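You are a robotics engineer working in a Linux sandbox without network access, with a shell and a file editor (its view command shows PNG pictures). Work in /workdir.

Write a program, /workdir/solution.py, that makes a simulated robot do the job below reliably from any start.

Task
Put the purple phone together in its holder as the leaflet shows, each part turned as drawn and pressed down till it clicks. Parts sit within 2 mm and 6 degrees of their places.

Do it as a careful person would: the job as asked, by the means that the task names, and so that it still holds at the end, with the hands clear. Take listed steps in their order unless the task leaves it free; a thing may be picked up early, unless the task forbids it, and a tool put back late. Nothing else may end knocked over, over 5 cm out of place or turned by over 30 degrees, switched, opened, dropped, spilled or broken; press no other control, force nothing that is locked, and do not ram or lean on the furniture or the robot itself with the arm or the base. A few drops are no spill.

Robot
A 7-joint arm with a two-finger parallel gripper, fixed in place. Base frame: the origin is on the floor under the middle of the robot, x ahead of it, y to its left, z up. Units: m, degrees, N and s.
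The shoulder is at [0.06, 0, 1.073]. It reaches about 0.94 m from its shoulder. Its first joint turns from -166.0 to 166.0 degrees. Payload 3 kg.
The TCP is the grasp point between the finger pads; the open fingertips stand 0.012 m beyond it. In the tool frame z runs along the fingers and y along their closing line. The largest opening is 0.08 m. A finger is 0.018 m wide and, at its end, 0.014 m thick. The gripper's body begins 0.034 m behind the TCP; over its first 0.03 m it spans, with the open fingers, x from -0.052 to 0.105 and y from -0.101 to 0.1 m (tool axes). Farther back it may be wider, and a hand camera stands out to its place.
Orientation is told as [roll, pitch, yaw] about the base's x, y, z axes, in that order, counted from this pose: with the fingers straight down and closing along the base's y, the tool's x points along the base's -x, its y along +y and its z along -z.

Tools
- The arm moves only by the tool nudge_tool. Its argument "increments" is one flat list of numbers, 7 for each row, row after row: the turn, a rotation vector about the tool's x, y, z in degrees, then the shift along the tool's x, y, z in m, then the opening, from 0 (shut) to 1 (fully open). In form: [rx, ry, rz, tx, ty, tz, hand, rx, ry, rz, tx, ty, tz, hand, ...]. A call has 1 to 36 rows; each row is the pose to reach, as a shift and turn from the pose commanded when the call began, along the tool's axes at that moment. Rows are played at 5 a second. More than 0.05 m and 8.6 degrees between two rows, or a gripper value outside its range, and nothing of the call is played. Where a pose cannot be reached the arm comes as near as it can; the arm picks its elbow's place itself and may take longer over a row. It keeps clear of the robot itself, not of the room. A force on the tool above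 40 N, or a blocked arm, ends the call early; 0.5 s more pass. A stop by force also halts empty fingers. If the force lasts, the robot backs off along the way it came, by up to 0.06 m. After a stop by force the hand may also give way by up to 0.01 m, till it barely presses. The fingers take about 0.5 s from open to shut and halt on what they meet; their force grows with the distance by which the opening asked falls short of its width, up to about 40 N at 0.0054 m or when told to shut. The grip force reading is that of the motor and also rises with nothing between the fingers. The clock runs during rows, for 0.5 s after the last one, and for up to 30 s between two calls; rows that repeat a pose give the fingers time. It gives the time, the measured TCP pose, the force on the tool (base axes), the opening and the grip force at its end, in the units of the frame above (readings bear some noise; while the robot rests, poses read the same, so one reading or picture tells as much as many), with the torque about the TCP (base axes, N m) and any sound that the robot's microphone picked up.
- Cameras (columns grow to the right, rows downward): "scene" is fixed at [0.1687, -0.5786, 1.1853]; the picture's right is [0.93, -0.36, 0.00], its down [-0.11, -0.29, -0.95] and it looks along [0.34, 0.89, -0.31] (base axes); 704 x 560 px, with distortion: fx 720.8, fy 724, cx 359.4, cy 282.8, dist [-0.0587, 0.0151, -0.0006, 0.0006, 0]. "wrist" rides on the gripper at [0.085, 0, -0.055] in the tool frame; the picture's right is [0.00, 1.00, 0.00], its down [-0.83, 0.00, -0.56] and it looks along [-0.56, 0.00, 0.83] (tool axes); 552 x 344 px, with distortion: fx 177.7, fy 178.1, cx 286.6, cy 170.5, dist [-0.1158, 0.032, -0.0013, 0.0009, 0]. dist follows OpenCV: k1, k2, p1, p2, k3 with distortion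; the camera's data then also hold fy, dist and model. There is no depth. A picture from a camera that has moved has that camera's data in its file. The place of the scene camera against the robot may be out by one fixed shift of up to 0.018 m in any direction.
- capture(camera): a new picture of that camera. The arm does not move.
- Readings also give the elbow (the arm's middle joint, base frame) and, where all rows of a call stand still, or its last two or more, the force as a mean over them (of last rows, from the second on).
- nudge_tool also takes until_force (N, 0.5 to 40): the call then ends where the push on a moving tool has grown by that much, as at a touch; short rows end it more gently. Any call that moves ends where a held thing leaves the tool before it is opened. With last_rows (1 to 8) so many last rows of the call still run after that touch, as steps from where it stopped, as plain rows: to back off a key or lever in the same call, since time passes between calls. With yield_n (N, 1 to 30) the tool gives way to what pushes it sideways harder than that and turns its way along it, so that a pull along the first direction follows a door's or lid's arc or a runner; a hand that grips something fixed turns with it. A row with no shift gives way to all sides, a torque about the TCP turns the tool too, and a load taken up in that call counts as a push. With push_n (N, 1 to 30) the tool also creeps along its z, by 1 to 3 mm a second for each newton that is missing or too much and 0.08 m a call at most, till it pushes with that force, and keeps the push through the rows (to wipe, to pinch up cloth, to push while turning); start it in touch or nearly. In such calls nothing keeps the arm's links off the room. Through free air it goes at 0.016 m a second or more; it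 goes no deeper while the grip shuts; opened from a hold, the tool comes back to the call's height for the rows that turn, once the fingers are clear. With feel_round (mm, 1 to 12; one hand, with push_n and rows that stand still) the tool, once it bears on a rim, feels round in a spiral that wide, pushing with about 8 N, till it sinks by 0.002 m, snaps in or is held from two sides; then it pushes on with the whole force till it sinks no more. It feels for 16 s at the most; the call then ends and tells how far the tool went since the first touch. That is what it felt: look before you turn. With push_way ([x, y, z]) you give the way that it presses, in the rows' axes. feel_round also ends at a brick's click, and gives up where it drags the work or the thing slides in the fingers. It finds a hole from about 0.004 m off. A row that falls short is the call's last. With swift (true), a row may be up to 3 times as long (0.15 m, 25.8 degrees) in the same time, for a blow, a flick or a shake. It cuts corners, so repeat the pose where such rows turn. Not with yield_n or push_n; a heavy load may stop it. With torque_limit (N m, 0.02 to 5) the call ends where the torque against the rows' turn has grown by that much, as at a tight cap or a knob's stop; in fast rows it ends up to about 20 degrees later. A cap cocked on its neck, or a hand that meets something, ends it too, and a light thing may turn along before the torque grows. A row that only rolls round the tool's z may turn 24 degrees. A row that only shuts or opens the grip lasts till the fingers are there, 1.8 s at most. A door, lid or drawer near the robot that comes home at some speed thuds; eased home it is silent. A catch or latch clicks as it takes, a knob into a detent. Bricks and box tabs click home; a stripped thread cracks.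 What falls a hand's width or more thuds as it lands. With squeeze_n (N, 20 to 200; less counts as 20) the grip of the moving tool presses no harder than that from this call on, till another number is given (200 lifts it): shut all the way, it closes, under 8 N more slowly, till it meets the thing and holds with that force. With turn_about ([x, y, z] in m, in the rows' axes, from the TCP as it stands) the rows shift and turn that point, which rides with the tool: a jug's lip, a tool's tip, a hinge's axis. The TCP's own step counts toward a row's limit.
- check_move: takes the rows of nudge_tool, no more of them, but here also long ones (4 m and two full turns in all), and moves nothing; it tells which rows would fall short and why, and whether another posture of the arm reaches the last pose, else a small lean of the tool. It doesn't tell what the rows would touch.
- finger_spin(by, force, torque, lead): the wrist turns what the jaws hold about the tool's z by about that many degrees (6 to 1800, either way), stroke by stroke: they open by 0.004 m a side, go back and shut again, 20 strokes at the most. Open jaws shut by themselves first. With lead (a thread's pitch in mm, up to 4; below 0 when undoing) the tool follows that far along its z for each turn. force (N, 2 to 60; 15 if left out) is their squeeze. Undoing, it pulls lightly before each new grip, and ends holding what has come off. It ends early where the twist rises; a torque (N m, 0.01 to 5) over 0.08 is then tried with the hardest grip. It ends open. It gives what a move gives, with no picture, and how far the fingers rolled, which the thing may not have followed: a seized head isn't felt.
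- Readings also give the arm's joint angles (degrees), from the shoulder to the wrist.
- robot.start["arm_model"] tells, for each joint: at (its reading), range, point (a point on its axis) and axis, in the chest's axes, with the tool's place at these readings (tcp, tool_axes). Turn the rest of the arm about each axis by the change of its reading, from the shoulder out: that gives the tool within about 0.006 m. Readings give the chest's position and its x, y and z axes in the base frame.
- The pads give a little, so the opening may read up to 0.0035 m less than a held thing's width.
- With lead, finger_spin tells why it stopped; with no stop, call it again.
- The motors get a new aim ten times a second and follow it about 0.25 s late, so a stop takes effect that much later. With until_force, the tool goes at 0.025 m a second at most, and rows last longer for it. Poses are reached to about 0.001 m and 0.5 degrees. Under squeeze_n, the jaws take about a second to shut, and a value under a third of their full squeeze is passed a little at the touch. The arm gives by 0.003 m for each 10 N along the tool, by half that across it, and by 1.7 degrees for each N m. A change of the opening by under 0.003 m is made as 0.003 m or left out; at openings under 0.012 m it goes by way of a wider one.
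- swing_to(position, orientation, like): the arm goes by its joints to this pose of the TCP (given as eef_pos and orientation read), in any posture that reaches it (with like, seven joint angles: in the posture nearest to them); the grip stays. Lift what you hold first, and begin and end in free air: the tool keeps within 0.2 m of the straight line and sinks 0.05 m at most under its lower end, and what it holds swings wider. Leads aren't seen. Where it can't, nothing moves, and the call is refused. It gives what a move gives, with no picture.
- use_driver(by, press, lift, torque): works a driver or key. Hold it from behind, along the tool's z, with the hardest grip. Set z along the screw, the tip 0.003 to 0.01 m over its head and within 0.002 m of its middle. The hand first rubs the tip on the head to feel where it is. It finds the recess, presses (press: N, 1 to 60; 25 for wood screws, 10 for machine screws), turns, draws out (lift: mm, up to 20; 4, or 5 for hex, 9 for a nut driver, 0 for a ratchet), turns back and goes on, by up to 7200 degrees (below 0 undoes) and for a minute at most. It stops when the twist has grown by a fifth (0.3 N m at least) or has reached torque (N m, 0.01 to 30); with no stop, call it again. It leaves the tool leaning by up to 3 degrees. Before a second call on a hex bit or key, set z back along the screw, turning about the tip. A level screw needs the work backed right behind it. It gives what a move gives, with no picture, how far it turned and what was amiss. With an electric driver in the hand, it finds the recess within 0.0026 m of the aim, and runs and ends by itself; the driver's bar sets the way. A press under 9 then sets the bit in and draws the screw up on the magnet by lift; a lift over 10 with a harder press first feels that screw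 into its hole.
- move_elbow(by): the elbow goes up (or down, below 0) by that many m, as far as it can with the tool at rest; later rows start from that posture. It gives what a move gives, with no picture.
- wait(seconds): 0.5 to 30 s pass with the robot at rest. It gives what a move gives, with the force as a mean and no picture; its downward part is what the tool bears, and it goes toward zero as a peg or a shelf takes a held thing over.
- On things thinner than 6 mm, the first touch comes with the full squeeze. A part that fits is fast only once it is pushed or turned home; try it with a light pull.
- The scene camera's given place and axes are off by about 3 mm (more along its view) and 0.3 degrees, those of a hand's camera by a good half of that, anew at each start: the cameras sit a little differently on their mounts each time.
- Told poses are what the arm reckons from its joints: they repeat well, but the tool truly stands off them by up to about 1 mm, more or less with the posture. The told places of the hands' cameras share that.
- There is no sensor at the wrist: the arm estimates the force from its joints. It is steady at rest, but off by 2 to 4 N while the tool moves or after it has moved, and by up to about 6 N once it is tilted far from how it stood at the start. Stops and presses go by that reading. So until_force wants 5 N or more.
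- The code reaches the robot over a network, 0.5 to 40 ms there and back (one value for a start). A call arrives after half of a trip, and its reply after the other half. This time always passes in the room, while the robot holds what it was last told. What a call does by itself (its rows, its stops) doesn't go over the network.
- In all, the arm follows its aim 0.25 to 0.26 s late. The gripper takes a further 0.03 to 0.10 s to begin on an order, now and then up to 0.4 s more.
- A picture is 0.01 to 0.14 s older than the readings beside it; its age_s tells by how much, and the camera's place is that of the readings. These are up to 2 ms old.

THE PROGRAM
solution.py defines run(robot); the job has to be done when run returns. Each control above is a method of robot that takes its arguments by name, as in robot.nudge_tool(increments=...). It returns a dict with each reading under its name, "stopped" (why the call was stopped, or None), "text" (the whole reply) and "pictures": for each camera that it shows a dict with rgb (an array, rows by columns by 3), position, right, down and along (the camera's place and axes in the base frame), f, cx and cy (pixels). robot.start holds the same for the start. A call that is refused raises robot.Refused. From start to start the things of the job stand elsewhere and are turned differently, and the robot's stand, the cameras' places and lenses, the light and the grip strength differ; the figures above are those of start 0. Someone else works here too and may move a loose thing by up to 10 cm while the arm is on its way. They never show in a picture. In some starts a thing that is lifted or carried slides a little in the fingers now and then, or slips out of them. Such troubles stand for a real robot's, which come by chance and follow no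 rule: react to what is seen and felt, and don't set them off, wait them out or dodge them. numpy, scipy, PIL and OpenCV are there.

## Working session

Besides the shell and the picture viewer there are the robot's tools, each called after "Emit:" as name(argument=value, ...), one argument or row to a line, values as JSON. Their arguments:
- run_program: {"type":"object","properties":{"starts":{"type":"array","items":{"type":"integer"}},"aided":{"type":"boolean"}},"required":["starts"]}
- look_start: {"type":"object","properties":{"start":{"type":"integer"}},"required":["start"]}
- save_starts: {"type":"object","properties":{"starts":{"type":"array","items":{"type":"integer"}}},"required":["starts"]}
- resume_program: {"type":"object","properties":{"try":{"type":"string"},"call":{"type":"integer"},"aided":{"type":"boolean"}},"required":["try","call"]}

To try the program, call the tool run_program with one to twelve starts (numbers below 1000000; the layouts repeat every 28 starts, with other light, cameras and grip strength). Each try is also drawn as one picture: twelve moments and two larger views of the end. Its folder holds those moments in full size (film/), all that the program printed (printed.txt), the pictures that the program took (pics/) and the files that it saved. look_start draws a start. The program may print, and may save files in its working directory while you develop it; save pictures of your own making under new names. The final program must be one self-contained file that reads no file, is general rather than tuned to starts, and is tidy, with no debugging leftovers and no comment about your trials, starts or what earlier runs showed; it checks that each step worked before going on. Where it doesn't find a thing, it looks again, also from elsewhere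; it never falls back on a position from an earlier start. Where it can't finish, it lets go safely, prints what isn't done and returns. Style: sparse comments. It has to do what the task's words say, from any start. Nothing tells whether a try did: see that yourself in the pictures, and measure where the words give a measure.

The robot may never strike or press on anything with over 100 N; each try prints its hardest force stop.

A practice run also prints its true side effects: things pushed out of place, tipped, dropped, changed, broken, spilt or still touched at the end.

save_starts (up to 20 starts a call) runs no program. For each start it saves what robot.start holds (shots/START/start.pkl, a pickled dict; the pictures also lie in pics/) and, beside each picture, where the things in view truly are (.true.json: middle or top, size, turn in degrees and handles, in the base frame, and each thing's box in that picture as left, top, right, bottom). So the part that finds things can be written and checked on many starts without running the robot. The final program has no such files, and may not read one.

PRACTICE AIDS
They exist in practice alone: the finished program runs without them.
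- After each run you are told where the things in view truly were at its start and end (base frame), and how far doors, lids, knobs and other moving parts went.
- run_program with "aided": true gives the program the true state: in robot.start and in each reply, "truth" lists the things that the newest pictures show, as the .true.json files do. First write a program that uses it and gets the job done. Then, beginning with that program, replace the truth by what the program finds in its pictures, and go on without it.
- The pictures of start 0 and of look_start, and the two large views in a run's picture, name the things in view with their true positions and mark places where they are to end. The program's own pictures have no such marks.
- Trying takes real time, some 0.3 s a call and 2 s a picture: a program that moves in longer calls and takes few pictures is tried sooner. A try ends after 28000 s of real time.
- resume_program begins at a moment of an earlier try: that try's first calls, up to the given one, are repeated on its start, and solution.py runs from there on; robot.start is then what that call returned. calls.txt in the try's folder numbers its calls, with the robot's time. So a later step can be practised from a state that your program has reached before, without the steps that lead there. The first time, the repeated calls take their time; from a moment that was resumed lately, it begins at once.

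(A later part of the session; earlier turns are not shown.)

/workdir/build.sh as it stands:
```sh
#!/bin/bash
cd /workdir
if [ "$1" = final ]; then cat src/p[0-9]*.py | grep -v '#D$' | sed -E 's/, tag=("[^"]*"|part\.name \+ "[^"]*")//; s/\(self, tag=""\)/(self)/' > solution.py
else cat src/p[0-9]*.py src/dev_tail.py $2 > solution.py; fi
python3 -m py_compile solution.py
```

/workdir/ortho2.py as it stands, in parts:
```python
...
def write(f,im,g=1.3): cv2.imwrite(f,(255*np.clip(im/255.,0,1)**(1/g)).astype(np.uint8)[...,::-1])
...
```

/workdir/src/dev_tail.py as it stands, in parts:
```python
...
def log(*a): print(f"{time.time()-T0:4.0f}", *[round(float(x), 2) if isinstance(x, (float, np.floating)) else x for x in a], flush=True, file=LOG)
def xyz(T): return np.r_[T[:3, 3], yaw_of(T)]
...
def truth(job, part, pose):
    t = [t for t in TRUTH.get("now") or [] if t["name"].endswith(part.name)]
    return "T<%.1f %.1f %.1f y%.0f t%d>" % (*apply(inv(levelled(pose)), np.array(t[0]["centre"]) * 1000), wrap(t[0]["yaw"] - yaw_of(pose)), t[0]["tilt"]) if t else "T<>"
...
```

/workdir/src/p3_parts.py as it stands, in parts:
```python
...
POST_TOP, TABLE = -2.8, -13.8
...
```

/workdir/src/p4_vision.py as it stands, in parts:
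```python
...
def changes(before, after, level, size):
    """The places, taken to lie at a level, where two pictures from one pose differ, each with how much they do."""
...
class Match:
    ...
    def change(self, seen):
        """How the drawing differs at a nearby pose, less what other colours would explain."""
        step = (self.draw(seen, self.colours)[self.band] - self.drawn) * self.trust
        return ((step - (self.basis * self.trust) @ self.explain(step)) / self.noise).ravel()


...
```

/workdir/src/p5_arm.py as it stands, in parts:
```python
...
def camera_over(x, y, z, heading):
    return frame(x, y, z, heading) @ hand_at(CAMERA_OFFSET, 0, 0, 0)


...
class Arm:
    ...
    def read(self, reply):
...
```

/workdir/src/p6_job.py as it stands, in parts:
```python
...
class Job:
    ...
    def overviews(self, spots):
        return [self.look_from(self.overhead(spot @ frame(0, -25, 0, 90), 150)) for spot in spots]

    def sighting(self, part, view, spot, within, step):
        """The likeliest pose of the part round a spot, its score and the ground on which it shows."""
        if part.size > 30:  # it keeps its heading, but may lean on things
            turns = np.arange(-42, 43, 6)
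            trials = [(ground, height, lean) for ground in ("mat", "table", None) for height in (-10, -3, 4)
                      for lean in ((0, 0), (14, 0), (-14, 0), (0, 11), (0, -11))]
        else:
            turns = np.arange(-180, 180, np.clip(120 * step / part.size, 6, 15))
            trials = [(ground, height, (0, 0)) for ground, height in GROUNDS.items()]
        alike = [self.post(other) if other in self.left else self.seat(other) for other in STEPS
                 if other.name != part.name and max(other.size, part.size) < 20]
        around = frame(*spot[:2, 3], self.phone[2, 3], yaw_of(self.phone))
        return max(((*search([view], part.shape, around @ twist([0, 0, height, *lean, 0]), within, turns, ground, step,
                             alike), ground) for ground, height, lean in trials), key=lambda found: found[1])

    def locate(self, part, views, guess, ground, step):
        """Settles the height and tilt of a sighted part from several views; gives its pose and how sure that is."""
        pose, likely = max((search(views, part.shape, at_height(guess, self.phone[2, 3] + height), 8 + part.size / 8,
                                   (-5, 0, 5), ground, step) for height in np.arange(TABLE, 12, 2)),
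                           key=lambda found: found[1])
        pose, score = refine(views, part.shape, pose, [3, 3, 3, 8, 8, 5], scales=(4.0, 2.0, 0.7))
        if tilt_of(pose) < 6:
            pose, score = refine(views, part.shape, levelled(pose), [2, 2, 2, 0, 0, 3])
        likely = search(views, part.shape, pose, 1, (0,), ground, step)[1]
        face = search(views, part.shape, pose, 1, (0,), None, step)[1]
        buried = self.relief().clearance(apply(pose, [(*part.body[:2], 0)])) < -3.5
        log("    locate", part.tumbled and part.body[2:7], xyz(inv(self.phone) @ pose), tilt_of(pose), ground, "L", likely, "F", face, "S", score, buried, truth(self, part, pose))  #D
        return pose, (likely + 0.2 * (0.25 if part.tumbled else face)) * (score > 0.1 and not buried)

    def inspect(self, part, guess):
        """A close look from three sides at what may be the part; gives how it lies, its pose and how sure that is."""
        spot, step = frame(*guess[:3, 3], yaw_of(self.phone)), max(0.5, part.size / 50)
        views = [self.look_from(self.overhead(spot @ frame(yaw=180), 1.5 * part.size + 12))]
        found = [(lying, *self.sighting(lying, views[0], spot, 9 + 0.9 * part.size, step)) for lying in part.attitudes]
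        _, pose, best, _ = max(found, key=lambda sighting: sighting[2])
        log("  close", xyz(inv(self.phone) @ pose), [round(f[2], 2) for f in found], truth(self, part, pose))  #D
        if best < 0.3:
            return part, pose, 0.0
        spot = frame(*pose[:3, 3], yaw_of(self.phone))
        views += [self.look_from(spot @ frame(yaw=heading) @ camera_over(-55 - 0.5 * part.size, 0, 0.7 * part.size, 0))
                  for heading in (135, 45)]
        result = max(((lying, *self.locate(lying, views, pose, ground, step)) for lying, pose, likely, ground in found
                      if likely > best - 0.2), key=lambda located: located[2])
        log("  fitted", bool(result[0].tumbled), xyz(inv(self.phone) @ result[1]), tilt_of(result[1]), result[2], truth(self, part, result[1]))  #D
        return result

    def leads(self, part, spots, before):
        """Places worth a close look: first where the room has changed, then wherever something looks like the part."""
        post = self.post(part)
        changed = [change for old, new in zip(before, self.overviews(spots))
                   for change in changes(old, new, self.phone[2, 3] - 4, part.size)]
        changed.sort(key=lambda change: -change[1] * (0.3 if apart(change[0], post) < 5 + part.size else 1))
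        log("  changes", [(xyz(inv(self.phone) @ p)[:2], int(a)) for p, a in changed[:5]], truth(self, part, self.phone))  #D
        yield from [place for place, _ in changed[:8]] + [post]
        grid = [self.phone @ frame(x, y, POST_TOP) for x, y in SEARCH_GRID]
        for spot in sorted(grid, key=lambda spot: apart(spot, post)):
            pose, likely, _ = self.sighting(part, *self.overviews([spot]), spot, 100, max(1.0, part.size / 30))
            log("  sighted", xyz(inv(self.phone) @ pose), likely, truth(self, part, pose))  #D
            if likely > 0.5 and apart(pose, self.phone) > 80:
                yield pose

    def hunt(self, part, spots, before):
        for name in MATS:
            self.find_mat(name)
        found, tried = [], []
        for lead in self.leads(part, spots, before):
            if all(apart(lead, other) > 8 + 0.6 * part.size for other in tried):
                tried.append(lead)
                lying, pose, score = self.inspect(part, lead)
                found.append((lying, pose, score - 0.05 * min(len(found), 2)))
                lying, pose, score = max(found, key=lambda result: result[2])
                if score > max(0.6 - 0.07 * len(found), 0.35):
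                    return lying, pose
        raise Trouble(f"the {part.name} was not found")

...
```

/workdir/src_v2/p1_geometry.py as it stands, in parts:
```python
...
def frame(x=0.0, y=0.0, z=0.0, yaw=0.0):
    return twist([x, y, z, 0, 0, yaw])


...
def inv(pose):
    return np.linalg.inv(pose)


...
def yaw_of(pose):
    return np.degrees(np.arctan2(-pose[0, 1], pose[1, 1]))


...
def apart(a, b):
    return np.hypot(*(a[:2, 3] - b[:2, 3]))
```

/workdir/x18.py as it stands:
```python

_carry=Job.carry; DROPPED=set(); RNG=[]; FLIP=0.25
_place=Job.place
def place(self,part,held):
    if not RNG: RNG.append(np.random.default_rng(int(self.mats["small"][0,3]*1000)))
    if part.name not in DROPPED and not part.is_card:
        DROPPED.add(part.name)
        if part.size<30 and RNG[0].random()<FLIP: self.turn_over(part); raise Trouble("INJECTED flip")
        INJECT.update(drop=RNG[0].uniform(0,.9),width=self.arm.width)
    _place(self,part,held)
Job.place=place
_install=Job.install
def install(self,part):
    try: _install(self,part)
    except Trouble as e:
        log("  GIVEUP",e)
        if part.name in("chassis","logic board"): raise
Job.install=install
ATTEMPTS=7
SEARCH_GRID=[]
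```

```bash
cd /workdir && python3 - <<'E'
p='src/p6_job.py'; s=open(p).read()
s=s.replace('''            trials = [(ground, height, lean) for ground in ("mat", "table", None) for height in (-10, -3, 4)
''','''            grounds = ("mat", "table", "slate") if part.name == "back shell" else (None,)
            trials = [(ground, height, lean) for ground in grounds for height in (-10, -3, 4)
''')
s=s.replace("return pose, (likely + 0.2 * (0.25 if part.tumbled else face)) * (score > 0.1 and not buried)","return pose, (0.6 * likely + 0.4 * score + 0.2 * (0.25 if part.tumbled else face)) * (not buried)")
a=s.index('        changed = [change for old'); b=s.index('        grid = [self.phone @ frame(x, y, POST_TOP)')
s=s[:a]+'''        changed = [(place, amount * (0.3 if apart(place, post) < 5 + part.size else 1))
                   for old, new in zip(before, self.overviews(spots))
                   for place, amount in changes(old, new, self.phone[2, 3] - 4, part.size)]
        changed.sort(key=lambda change: -change[1])
        log("  changes", [(*xyz(inv(self.phone) @ p)[:2].round().tolist(), int(a)) for p, a in changed[:5]], truth(self, part, self.phone))  #D
        for centre, _ in changed[:8]:
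            yield frame(*np.average([place[:3, 3] for place, _ in changed], axis=0, weights=[
                amount ** 2 * (apart(place, centre) < 6 + 1.5 * part.size) for place, amount in changed]))
        yield post
'''+s[b:]
s=s.replace("if score > max(0.6 - 0.07 * len(found), 0.35):","if score > max(0.52 - 0.06 * len(found), 0.33):")
s=s.replace("spot, step = frame(*guess[:3, 3], yaw_of(self.phone)), max(0.5, part.size / 50)","spot, step = frame(*guess[:3, 3], yaw_of(self.phone)), max(0.5, part.size / 45)")
s=s.replace("camera_over(-55 - 0.5 * part.size, 0, 0.7 * part.size, 0)","camera_over(-45 - 0.5 * part.size, 0, 0.9 * part.size, 0)")
open(p,'w').write(s)
E
./build.sh dev x18.py
```

```text
(no output)
```

Emit:
run_program(
  starts=[1,4,6,9],
  aided=true,
)

```text
start 1: the program ran to its end; ended at 4862 s after 2849 calls; force stops 2, the hardest at 40 N; side effects: none; picture: runs/040_start1/film.png
truly, at the start (base frame, m): phone chassis middle [0.473, 0.525, 0.755], turned -95.0 degrees; logic board middle [0.567, 0.516, 0.753], turned -95.0 degrees; port board middle [0.652, 0.129, 0.753], turned -86.0 degrees; selfie camera middle [0.656, 0.076, 0.753], turned -86.0 degrees; ear speaker middle [0.66, 0.022, 0.753], turned -86.0 degrees; headphone module middle [0.665, -0.032, 0.753], turned -86.0 degrees; speaker block middle [0.602, 0.126, 0.754], turned -86.0 degrees; coin motor middle [0.606, 0.072, 0.753], turned -86.0 degrees; wide camera middle [0.611, 0.018, 0.753], turned -86.0 degrees; zoom camera middle [0.615, -0.036, 0.753], turned -86.0 degrees; square shield middle [0.55, 0.121, 0.752], turned -86.0 degrees; long shield middle [0.555, 0.068, 0.752], turned -86.0 degrees; micro sim middle [0.559, 0.014, 0.751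], turned -86.0 degrees; memory card middle [0.563, -0.04, 0.751], turned -86.0 degrees; link board middle [0.499, 0.117, 0.752], turned -86.0 degrees; pouch battery middle [0.716, 0.107, 0.753], turned -86.0 degrees
truly, at the end (base frame, m): phone chassis middle [0.625, 0.31, 0.758], turned -90.0 degrees; logic board middle [0.625, 0.314, 0.758], turned -90.0 degrees; port board middle [0.611, 0.252, 0.758], turned -89.0 degrees; selfie camera middle [0.609, 0.371, 0.758], turned -91.0 degrees; speaker block middle [0.634, 0.252, 0.759], turned -88.0 degrees; coin motor middle [0.649, 0.252, 0.758], turned 121.0 degrees; wide camera middle [0.472, 0.163, 0.742], turned 143.0 degrees; zoom camera middle [0.622, 0.353, 0.76], turned -180.0 degrees; square shield middle [0.642, 0.353, 0.759], turned -90.0 degrees; long shield middle [0.534, 0.222, 0.741], turned 13.0 degrees; micro sim middle [0.604, 0.298, 0.76], turned -90.0 degrees; memory card middle [0.604, 0.28, 0.76], turned -90.0 degrees; link board middle [0.637, 0.327, 0.757], turned 148.0 degrees; pouch battery middle [0.716, 0.108, 0.753], turned -85.0 degrees; charging coil middle [0.686, 0.098, 0.751], turned -85.0 degrees; antenna cover middle [0.525, 0.234, 0.743], turned 27.0 degrees

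start 4: the program ran to its end; ended at 3264 s after 2073 calls; force stops 0; side effects: none; picture: runs/040_start4/film.png
truly, at the start (base frame, m): phone chassis middle [-0.002, 0.665, 0.755], turned -37.0 degrees; logic board middle [0.054, 0.74, 0.753], turned -37.0 degrees; port board middle [0.342, 0.496, 0.753], turned -57.0 degrees; selfie camera middle [0.371, 0.451, 0.753], turned -57.0 degrees; ear speaker middle [0.4, 0.406, 0.753], turned -57.0 degrees; headphone module middle [0.43, 0.36, 0.753], turned -57.0 degrees; speaker block middle [0.3, 0.469, 0.754], turned -57.0 degrees; coin motor middle [0.329, 0.424, 0.753], turned -57.0 degrees; wide camera middle [0.358, 0.378, 0.753], turned -57.0 degrees; zoom camera middle [0.388, 0.333, 0.753], turned -57.0 degrees; square shield middle [0.256, 0.441, 0.752], turned -57.0 degrees; long shield middle [0.285, 0.395, 0.752], turned -57.0 degrees; micro sim middle [0.315, 0.35, 0.751], turned -57.0 degrees; memory card middle [0.344, 0.305, 0.751], turned -57.0 degrees; link board middle [0.212, 0.412, 0.752], turned -57.0 degrees; pouch battery middle [0.408, 0.507, 0.753], turned -57.0 degrees
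truly, at the end (base frame, m): phone chassis middle [0.222, 0.59, 0.758], turned -45.0 degrees; micro sim middle [0.31, 0.347, 0.743], turned -57.0 degrees; link board middle [0.232, 0.481, 0.741], turned -82.0 degrees; antenna cover middle [0.212, 0.476, 0.744], turned 37.0 degrees; back shell middle [0.222, 0.59, 0.761], turned -45.0 degrees; camera bezel middle [0.184, 0.613, 0.764], turned -46.0 degrees; large parts rest middle [0.053, 0.739, 0.748], turned -37.0 degrees; phone leaflet middle [0.385, 0.833, 0.873], turned -37.0 degrees; small parts rest middle [0.354, 0.408, 0.748], turned -57.0 degrees; port cover middle [-0.011, 0.909, 0.754], turned 45.0 degrees; power bank top middle [-0.091, 0.868, 0.756], turned -45.0 degrees; plus plate middle [-0.151, 0.808, 0.752], turned -45.0 degrees

start 6: the program ran to its end; ended at 4926 s after 2932 calls; force stops 3, the hardest at 40 N; side effects: none; picture: runs/040_start6/film.png
truly, at the start (base frame, m): phone chassis middle [0.02, 0.676, 0.755], turned -45.0 degrees; logic board middle [0.087, 0.742, 0.753], turned -45.0 degrees; port board middle [0.379, 0.507, 0.753], turned -45.0 degrees; selfie camera middle [0.417, 0.469, 0.753], turned -45.0 degrees; ear speaker middle [0.455, 0.431, 0.753], turned -45.0 degrees; headphone module middle [0.494, 0.393, 0.753], turned -45.0 degrees; speaker block middle [0.344, 0.471, 0.754], turned -45.0 degrees; coin motor middle [0.382, 0.433, 0.753], turned -45.0 degrees; wide camera middle [0.42, 0.395, 0.753], turned -45.0 degrees; zoom camera middle [0.459, 0.357, 0.753], turned -45.0 degrees; square shield middle [0.307, 0.434, 0.752], turned -45.0 degrees; long shield middle [0.345, 0.396, 0.752], turned -45.0 degrees; micro sim middle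 [0.384, 0.358, 0.751], turned -45.0 degrees; memory card middle [0.422, 0.32, 0.751], turned -45.0 degrees; link board middle [0.27, 0.397, 0.752], turned -45.0 degrees; pouch battery middle [0.442, 0.532, 0.753], turned -45.0 degrees
truly, at the end (base frame, m): phone chassis middle [0.258, 0.626, 0.758], turned -45.0 degrees; logic board middle [0.255, 0.629, 0.758], turned -45.0 degrees; port board middle [0.288, 0.575, 0.758], turned -46.0 degrees; headphone module middle [0.226, 0.681, 0.758], turned -46.0 degrees; speaker block middle [0.234, 0.478, 0.743], turned -63.0 degrees; coin motor middle [0.245, 0.462, 0.742], turned -21.0 degrees; wide camera middle [0.256, 0.466, 0.744], turned -51.0 degrees; zoom camera middle [0.225, 0.654, 0.76], turned -45.0 degrees; square shield middle [0.173, 0.608, 0.741], turned -48.0 degrees; long shield middle [0.344, 0.398, 0.752], turned -46.0 degrees; micro sim middle [0.251, 0.603, 0.76], turned -44.0 degrees; memory card middle [0.264, 0.59, 0.76], turned -46.0 degrees; link board middle [0.277, 0.577, 0.759], turned -45.0 degrees; pouch battery middle [0.271, 0.626, 0.758], turned -45.0 degrees; charging coil middle [0.271, 0.626, 0.761], turned -45.0 degrees; antenna cover middle [0.215, 0.669, 0.759], turned 135.0 degrees

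start 9: the program ran to its end; ended at 4417 s after 2555 calls; force stops 3, the hardest at 40 N; side effects: none; picture: runs/040_start9/film.png
truly, at the start (base frame, m): phone chassis middle [0.009, 0.674, 0.755], turned -46.0 degrees; logic board middle [0.077, 0.739, 0.753], turned -46.0 degrees; port board middle [0.374, 0.49, 0.753], turned -50.0 degrees; selfie camera middle [0.409, 0.449, 0.753], turned -50.0 degrees; ear speaker middle [0.444, 0.408, 0.753], turned -50.0 degrees; headphone module middle [0.479, 0.367, 0.753], turned -50.0 degrees; speaker block middle [0.336, 0.458, 0.754], turned -50.0 degrees; coin motor middle [0.371, 0.417, 0.753], turned -50.0 degrees; wide camera middle [0.406, 0.375, 0.753], turned -50.0 degrees; zoom camera middle [0.441, 0.334, 0.753], turned -50.0 degrees; square shield middle [0.296, 0.424, 0.752], turned -50.0 degrees; long shield middle [0.331, 0.383, 0.752], turned -50.0 degrees; micro sim middle [0.366, 0.342, 0.751], turned -50.0 degrees; memory card middle [0.401, 0.301, 0.751], turned -50.0 degrees; link board middle [0.257, 0.39, 0.752], turned -50.0 degrees; pouch battery middle [0.439, 0.51, 0.753], turned -50.0 degrees
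truly, at the end (base frame, m): phone chassis middle [0.258, 0.626, 0.758], turned -45.0 degrees; logic board middle [0.255, 0.629, 0.758], turned -45.0 degrees; port board middle [0.288, 0.575, 0.758], turned -44.0 degrees; speaker block middle [0.305, 0.591, 0.759], turned -44.0 degrees; coin motor middle [0.167, 0.43, 0.745], turned -121.0 degrees; wide camera middle [0.265, 0.44, 0.742], turned -81.0 degrees; square shield middle [0.219, 0.551, 0.741], turned -47.0 degrees; long shield middle [0.232, 0.622, 0.759], turned -45.0 degrees; micro sim middle [0.251, 0.603, 0.76], turned -45.0 degrees; memory card middle [0.264, 0.59, 0.76], turned -45.0 degrees; link board middle [0.252, 0.459, 0.741], turned -67.0 degrees; pouch battery middle [0.271, 0.626, 0.758], turned -45.0 degrees; charging coil middle [0.428, 0.497, 0.75], turned -45.0 degrees; antenna cover middle [0.215, 0.669, 0.759], turned 136.0 degrees; back shell middle [0.18, 0.751, 0.76], turned -45.0 degrees; camera bezel middle [0.217, 0.641, 0.762], turned -47.0 degrees
```

```bash
cd /workdir && python3 summ.py 040
```

```text
== runs/040_start1
chassis inj@-115 -82 -1 y-4 t7 f+ g8.1 back(-0 0 3 y-1 t0) noclick
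port boa turn@40 -150 -11 y-56 t0 inj@40 -150 -11 y-56 t0 f+ g1.1U CLICK
logic bo inj@-67 -12 4 y13 t15 f+ g6.6 back(-0 2 1 y0 t0) CLICK
headphon turn@82 -130 -11 y-90 t180 inj@82 -130 -11 y-90 t180 F+ g2.8 turn@95 -119 -11 y161 t180 F+ g2.3 turn@118 -127 -11 y60 t180 F+ g2.6 turn@82 -114 -11 y160 t0 f+ g3.8 back(0 0 1 y-0 t0) CLICK
ear spea turn@50 -113 -9 y-49 t90 inj@50 -113 -9 y-49 t90 F+ g6.0 turn@151 -139 -9 y-97 t90 F+ g3.4 turn@55 -104 -11 y162 t180 F+ g2.1 turn@65 -99 -11 y71 t0 f+ g3.4 back(0 -0 1 y-0 t0) CLICK
selfie c inj@216 -83 -8 y4 t0 f+ g3.4 SLIP@233 19 -8 y5 t0 f+ g3.5U CLICK
coin mot inj@230 -9 -8 y5 t0 f+ g3.7 notheld@229 -22 -8 y-144 t0 f+ g3.3 back(-0 0 1 y-148 t0) CLICK
speaker  turn@12 -110 -10 y-17 t0 inj@12 -110 -10 y-17 t0 f+ g4.7U CLICK
square s inj@91 -92 -12 y5 t0 F-! F-! F-! notfound F-! f- F-! notfound F-! F-! f+ g1.6 back(0 0 0 y-1 t0) CLICK
zoom cam turn@51 -103 -11 y160 t180 inj@51 -103 -11 y160 t180 F+ g2.1 turn@81 -115 -11 y-124 t0 f+ g2.7U CLICK
wide cam inj@19 -102 -7 y128 t90 F+ g10. turn@50 -102 -11 y-110 t180 F+ g2.4 turn@113 -126 -11 y-110 t180 F+ g2.0 turn@101 -121 -7 y-111 t90 F+ g10. turn@146 -151 -11 y-128 t0 f+ g2.8 notheld@146 -151 -11 y-127 t0 f+ g2.7 nodown GIVEUP
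long shi turn@80 -110 -7 y9 t90 inj@80 -110 -7 y9 t90 F- g4.8 turn@52 -103 -12 y76 t0 F-! F-! F-! g3.5 notheld@52 -103 -12 y76 t0 F-! F-! g4.2 notheld@52 -103 -12 y76 t0 F-! F-! g4.8 notheld@52 -103 -12 y76 t0 F-! F-! g5.1 notheld@52 -103 
link boa inj@135 -86 19 y3 t0 f- noroom F-! g6.0 notheld@-14 20 3 y-121 t0 f+ noroom f+ noroom f+ noroom f+ noroom GIVEUP
pouch ba inj@200 88 -0 y4 t0 f- f+ g5.5U noclick f+ g1.8U noclick f+ g2.1U noclick f+ g2.2 back(0 0 1 y0 t0) noclick f+ g1.9 back(-0 0 1 y0 t0) GIVEUP
antenna  turn@ inj@ F? F? g1.9 notheld@ F? F? noroom F? f? F? noroom F? f? F? noroom F? F? g2.2 notheld@ F? f? g0.8 notheld@ GIVEUP
charging inj@ f? noroom f? noroom f? noroom f? noroom f? noroom f? noroom GIVEUP
back she inj@ f? f? notfound f? f? notfound f? f? notfound f? f? notfound f? f? notfound f? f? notfound GIVEUP
camera b turn@ inj@ f? g1.6 notheld@ f? g1.6 notheld@ f? g1.8 notheld@ f? g1.8 notheld@ f? g1.9 notheld@ f? g1.5 notheld@ GIVEUP
== runs/040_start4
chassis inj@-184 -90 -0 y7 t0 f+ g2.5U noclick
port boa turn@34 -103 -13 y146 t174 inj@34 -103 -13 y146 t174 F+ g1.2 turn@76 -112 -13 y-117 t174 F+ g3.7 turn@76 -108 -13 y-118 t174 F+ g4.2 nodown F+ g3.1 turn@49 -79 -13 y-177 t0 f+ g0.7 back(0 0 0 y1 t0) CLICK
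logic bo inj@-133 -10 -7 y3 t11 f+ g3.6 back(-0 0 0 y-1 t0) CLICK
headphon inj@214 -21 -10 y-13 t0 f+ g4.0U CLICK
ear spea inj@-60 -78 -13 y-29 t0 f+ g3.6U CLICK
selfie c inj@157 -75 -10 y-13 t0 f+ g2.9 back(0 -0 0 y-0 t0) CLICK
coin mot inj@120 1 -10 y-11 t0 f+ g3.8 back(-0 0 0 y-6 t0) CLICK
speaker  inj@117 -20 -9 y-8 t0 f+ g4.6U CLICK
square s inj@54 -95 -14 y-8 t0 f- f+ g1.6U CLICK
zoom cam inj@157 -78 -10 y-12 t0 f+ g2.8 back(-0 0 0 y-0 t0) CLICK
wide cam inj@150 -108 -10 y-11 t0 f+ g1.8U CLICK
micro si notheld@235 -104 0 y-12 t89 F+ noroom F+ noroom F+ noroom F+ noroom F+ noroom F+ noroom GIVEUP
long shi inj@105 -95 -11 y-12 t0 f+ g1.3 back(-0 -0 -0 y-0 t0) CLICK
link boa inj@83 -71 -14 y-37 t0 f+ noroom f+ noroom f+ noroom f+ noroom f+ noroom f+ noroom GIVEUP
pouch ba inj@152 64 -5 y-12 t16 f+ g14. back(-0 -0 0 y-0 t0) CLICK
antenna  inj@ F? F? noroom F? F? noroom F? F? noroom F? F? noroom F? F? noroom F? F? noroom GIVEUP
charging inj@ f? f? g3.6U CLICK
back she inj@ f? g5.4 back() f? g6.2 back() f? g6.2 nodown f? g8.7 back() f? g4.7 back() f? f? g6.2U CLICK
camera b inj@ f? g4.1U CLICK
== runs/040_start6
chassis inj@-200 -129 0 y-0 t0 f- f+ g6.6U noclick
port boa inj@96 -9 -6 y-0 t0 f+ g1.5 back(-0 -0 1 y-0 t0) CLICK
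logic bo inj@-84 -17 3 y14 t15 f+ g3.6 back(-0 0 1 y-0 t0) CLICK
headphon inj@274 -23 -9 y-0 t0 f+ g4.5U CLICK
ear spea turn@55 -104 -7 y70 t90 inj@55 -104 -7 y70 t90 F+ g12. turn@106 -135 -12 y-162 t0 f+ g4.5U CLICK
selfie c inj@97 -77 -12 y1 t0 f+ g4.0U CLICK
coin mot turn@53 -103 -9 y-84 t90 inj@53 -103 -9 y-84 t90 F- F- g6.6 nodown F- F- g5.9 nodown F- F- g6.6 nodown F- F- g6.5 nodown F- F- F- g6.1 turn@54 -87 -12 y-160 t180 F+ F- F- g2.3 turn@97 -121 -9 y69 t90 GIVEUP
speaker  turn@52 -104 -7 y-20 t90 inj@52 -104 -7 y-20 t90 F+ g13. turn@156 -134 -3 y169 t90 F+ g7.4 turn@55 -105 -11 y71 t180 F+ g3.3 turn@56 -105 -7 y-20 t90 F+ g13. turn@74 -111 -11 y163 t180 F+ g3.6 turn@87 -117 -11 y-18 t0 f+ g7.0 nodo
square s inj@-46 -72 -13 y-1 t0 F-! F-! F-! F-! g5.9 notheld@-46 -72 -13 y-1 t0 f- F-! F-! notfound f- F-! F-! F-! F-! F-! g4.6 notheld@-46 -72 -13 y-1 t0 f- F-! f- F-! f- notfound f- F-! F-! g5.8 notheld@-46 -72 -13 y-1 t0 f- F-! F-! F-! 
zoom cam inj@-31 -82 -12 y-19 t0 f+ g3.8U CLICK
wide cam inj@37 -78 -12 y-176 t180 F+ g2.4 turn@101 -134 -10 y-98 t158 F+ g4.3 turn@41 -100 -12 y-16 t180 F+ g2.1 turn@108 -124 -8 y63 t180 F+ g5.0 turn@111 -114 -10 y-6 t159 F+ g4.0 nodown F+ g5.2 nodown GIVEUP
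long shi turn@82 -100 -13 y-0 t0 inj@82 -100 -13 y-0 t0 F-! F-! F-! g4.1 notheld@82 -100 -13 y-0 t0 F-! F-! f- noroom F-! F-! f- g4.4 notheld@82 -100 -13 y-0 t0 F-! F-! F-! f- notfound f+ g2.1U nodown f+ g2.5 back(0 -0 0 y-0 t0) GIVEUP
link boa turn@58 -106 -13 y70 t0 inj@58 -106 -13 y70 t0 f+ g2.5U CLICK
pouch ba inj@114 38 -7 y1 t3 f+ g5.5U CLICK
antenna  inj@ f? g4.7U CLICK
charging inj@ f? g4.6 back() SLIP@ f? g3.6 back() CLICK FORCE@
back she inj@ f? g6.2 back() f? g6.2 back() f? g6.2 back() f? g8.3 back() f? g6.2 back() f? g6.2 back() GIVEUP
camera b inj@ f? g2.2 back() noclick f? F? F? F? notfound f? F? F? g4.4 notheld@ f? F? f? g4.6 notheld@ f? F? F? F? g4.3 notheld@ GIVEUP
== runs/040_start9
chassis inj@-43 -28 7 y-2 t2 f+ g5.7U noclick
port boa inj@106 -17 -8 y-0 t31 f+ noroom f+ noroom f+ noroom f+ g2.8 back(0 0 1 y3 t0) CLICK
logic bo inj@-95 -20 0 y-1 t11 f+ g3.7 back(-1 0 1 y0 t0) CLICK
headphon inj@230 -44 -9 y-5 t0 f+ g4.5U CLICK
ear spea inj@247 -45 -9 y-4 t0 f+ g4.1U CLICK
selfie c turn@50 -104 -10 y9 t90 inj@50 -104 -10 y9 t90 F+ g7.5 turn@51 -104 -12 y-110 t0 f+ g3.6U CLICK
coin mot turn@55 -104 -9 y-104 t90 inj@55 -104 -9 y-104 t90 F- F- g6.2 nodown F- F- g4.2 notheld@51 -106 -10 y-78 t89 F- F- f-! g5.8 nodown F+ F- F- g6.3 nodown F+ F- f-! g5.8 nodown F+ F- f-! g4.9 nodown GIVEUP
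speaker  inj@159 -63 -4 y-29 t47 f+ g3.4 back(-1 2 2 y-1 t0) CLICK
square s inj@25 -81 -13 y-1 t0 F-! f- F-! F-! notfound F-! F-! f+ notfound F-! f- F-! notfound F-! f- F-! F-! notfound F-! F-! f- f- notfound F-! f- F-! notfound GIVEUP
zoom cam inj@290 -45 -9 y-5 t0 f+ g3.3 back(-0 0 1 y-0 t0) CLICK
wide cam turn@95 -71 -12 y100 t180 inj@95 -71 -12 y100 t180 F+ g2.4 turn@126 -52 -12 y144 t180 F+ g2.2 turn@120 -128 -12 y-19 t0 f+ g3.3 nodown f+ g3.0 notheld@121 -131 -12 y-19 t0 f+ g3.1 notheld@128 -126 -12 y-33 t0 f+ g2.9 notheld@134 -
memory c f- noroom f+ g3.1U CLICK
long shi inj@220 -103 -10 y-4 t0 f+ g2.6 back(-0 -0 0 y0 t0) CLICK
link boa inj@78 -70 -13 y5 t180 F+ g1.7 turn@54 -104 -9 y70 t90 F- f-! F- noroom F- F- g1.4 notheld@51 -102 -8 y28 t90 F+ F- F- g4.1 notheld@53 -85 -7 y67 t93 F+ g1.4 SLIP@112 -122 -12 y-22 t175 F+ g0.9 notheld@112 -122 -13 y-22 t180 GIVEU
pouch ba inj@92 23 0 y-5 t18 f+ g6.4 back(-1 1 1 y-1 t0) CLICK
antenna  inj@ f? f? F? g0.9U notheld@ f? f? g4.9 back() CLICK
charging inj@ f? noroom f? noroom f? noroom f? noroom f? noroom f? noroom GIVEUP
back she inj@ f? f? notfound f? f? notfound f? f? notfound f? f? notfound f? f? notfound f? f? notfound GIVEUP
camera b f? g4.1U inj@ f? g3.8 back() noclick f? f? notfound f? F? f? F? F? notfound f? F? F? F? g5.0 notheld@ f? F? notfound GIVEUP
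```

```bash
cd /workdir && ls && cat build.sh && wc -l src/*
```

```text
__pycache__
a.py
arm0.py
arm1.py
arm2.py
ba.pkl
ba.py
build.sh
dev.py
engine.py
ex1.py
ex10.py
ex2.py
ex3.py
ex4.py
ex5.py
ex6.py
ex7.py
ex8.py
ex9.py
geom.py
lib0.py
models0.py
mos.py
ortho2.py
pics
refine.py
refine2.py
runs
seats.py
shots
show.py
solution.py
src
src_v1
src_v2
start0
summ.py
sweep.py
t1.py
t2.py
t3.py
t4.py
tmp
tr.py
vis.py
x1.py
x10.py
x11.py
x12.py
x13.py
x14.py
x15.py
x16.py
x17.py
x18.py
x2.py
x3.py
x4.py
x5.py
x6.py
x7.py
x8.py
x9.py
xh.py
#!/bin/bash
cd /workdir
if [ "$1" = final ]; then cat src/p[0-9]*.py | grep -v '#D$' | sed -E 's/, tag=("[^"]*"|part\.name \+ "[^"]*")//; s/\(self, tag=""\)/(self)/' > solution.py
else cat src/p[0-9]*.py src/dev_tail.py $2 > solution.py; fi
python3 -m py_compile solution.py
   31 src/dev_tail.py
   57 src/p1_geometry.py
   85 src/p2_shapes.py
   94 src/p3_parts.py
  257 src/p4_vision.py
  157 src/p5_arm.py
  459 src/p6_job.py
 1140 total
```

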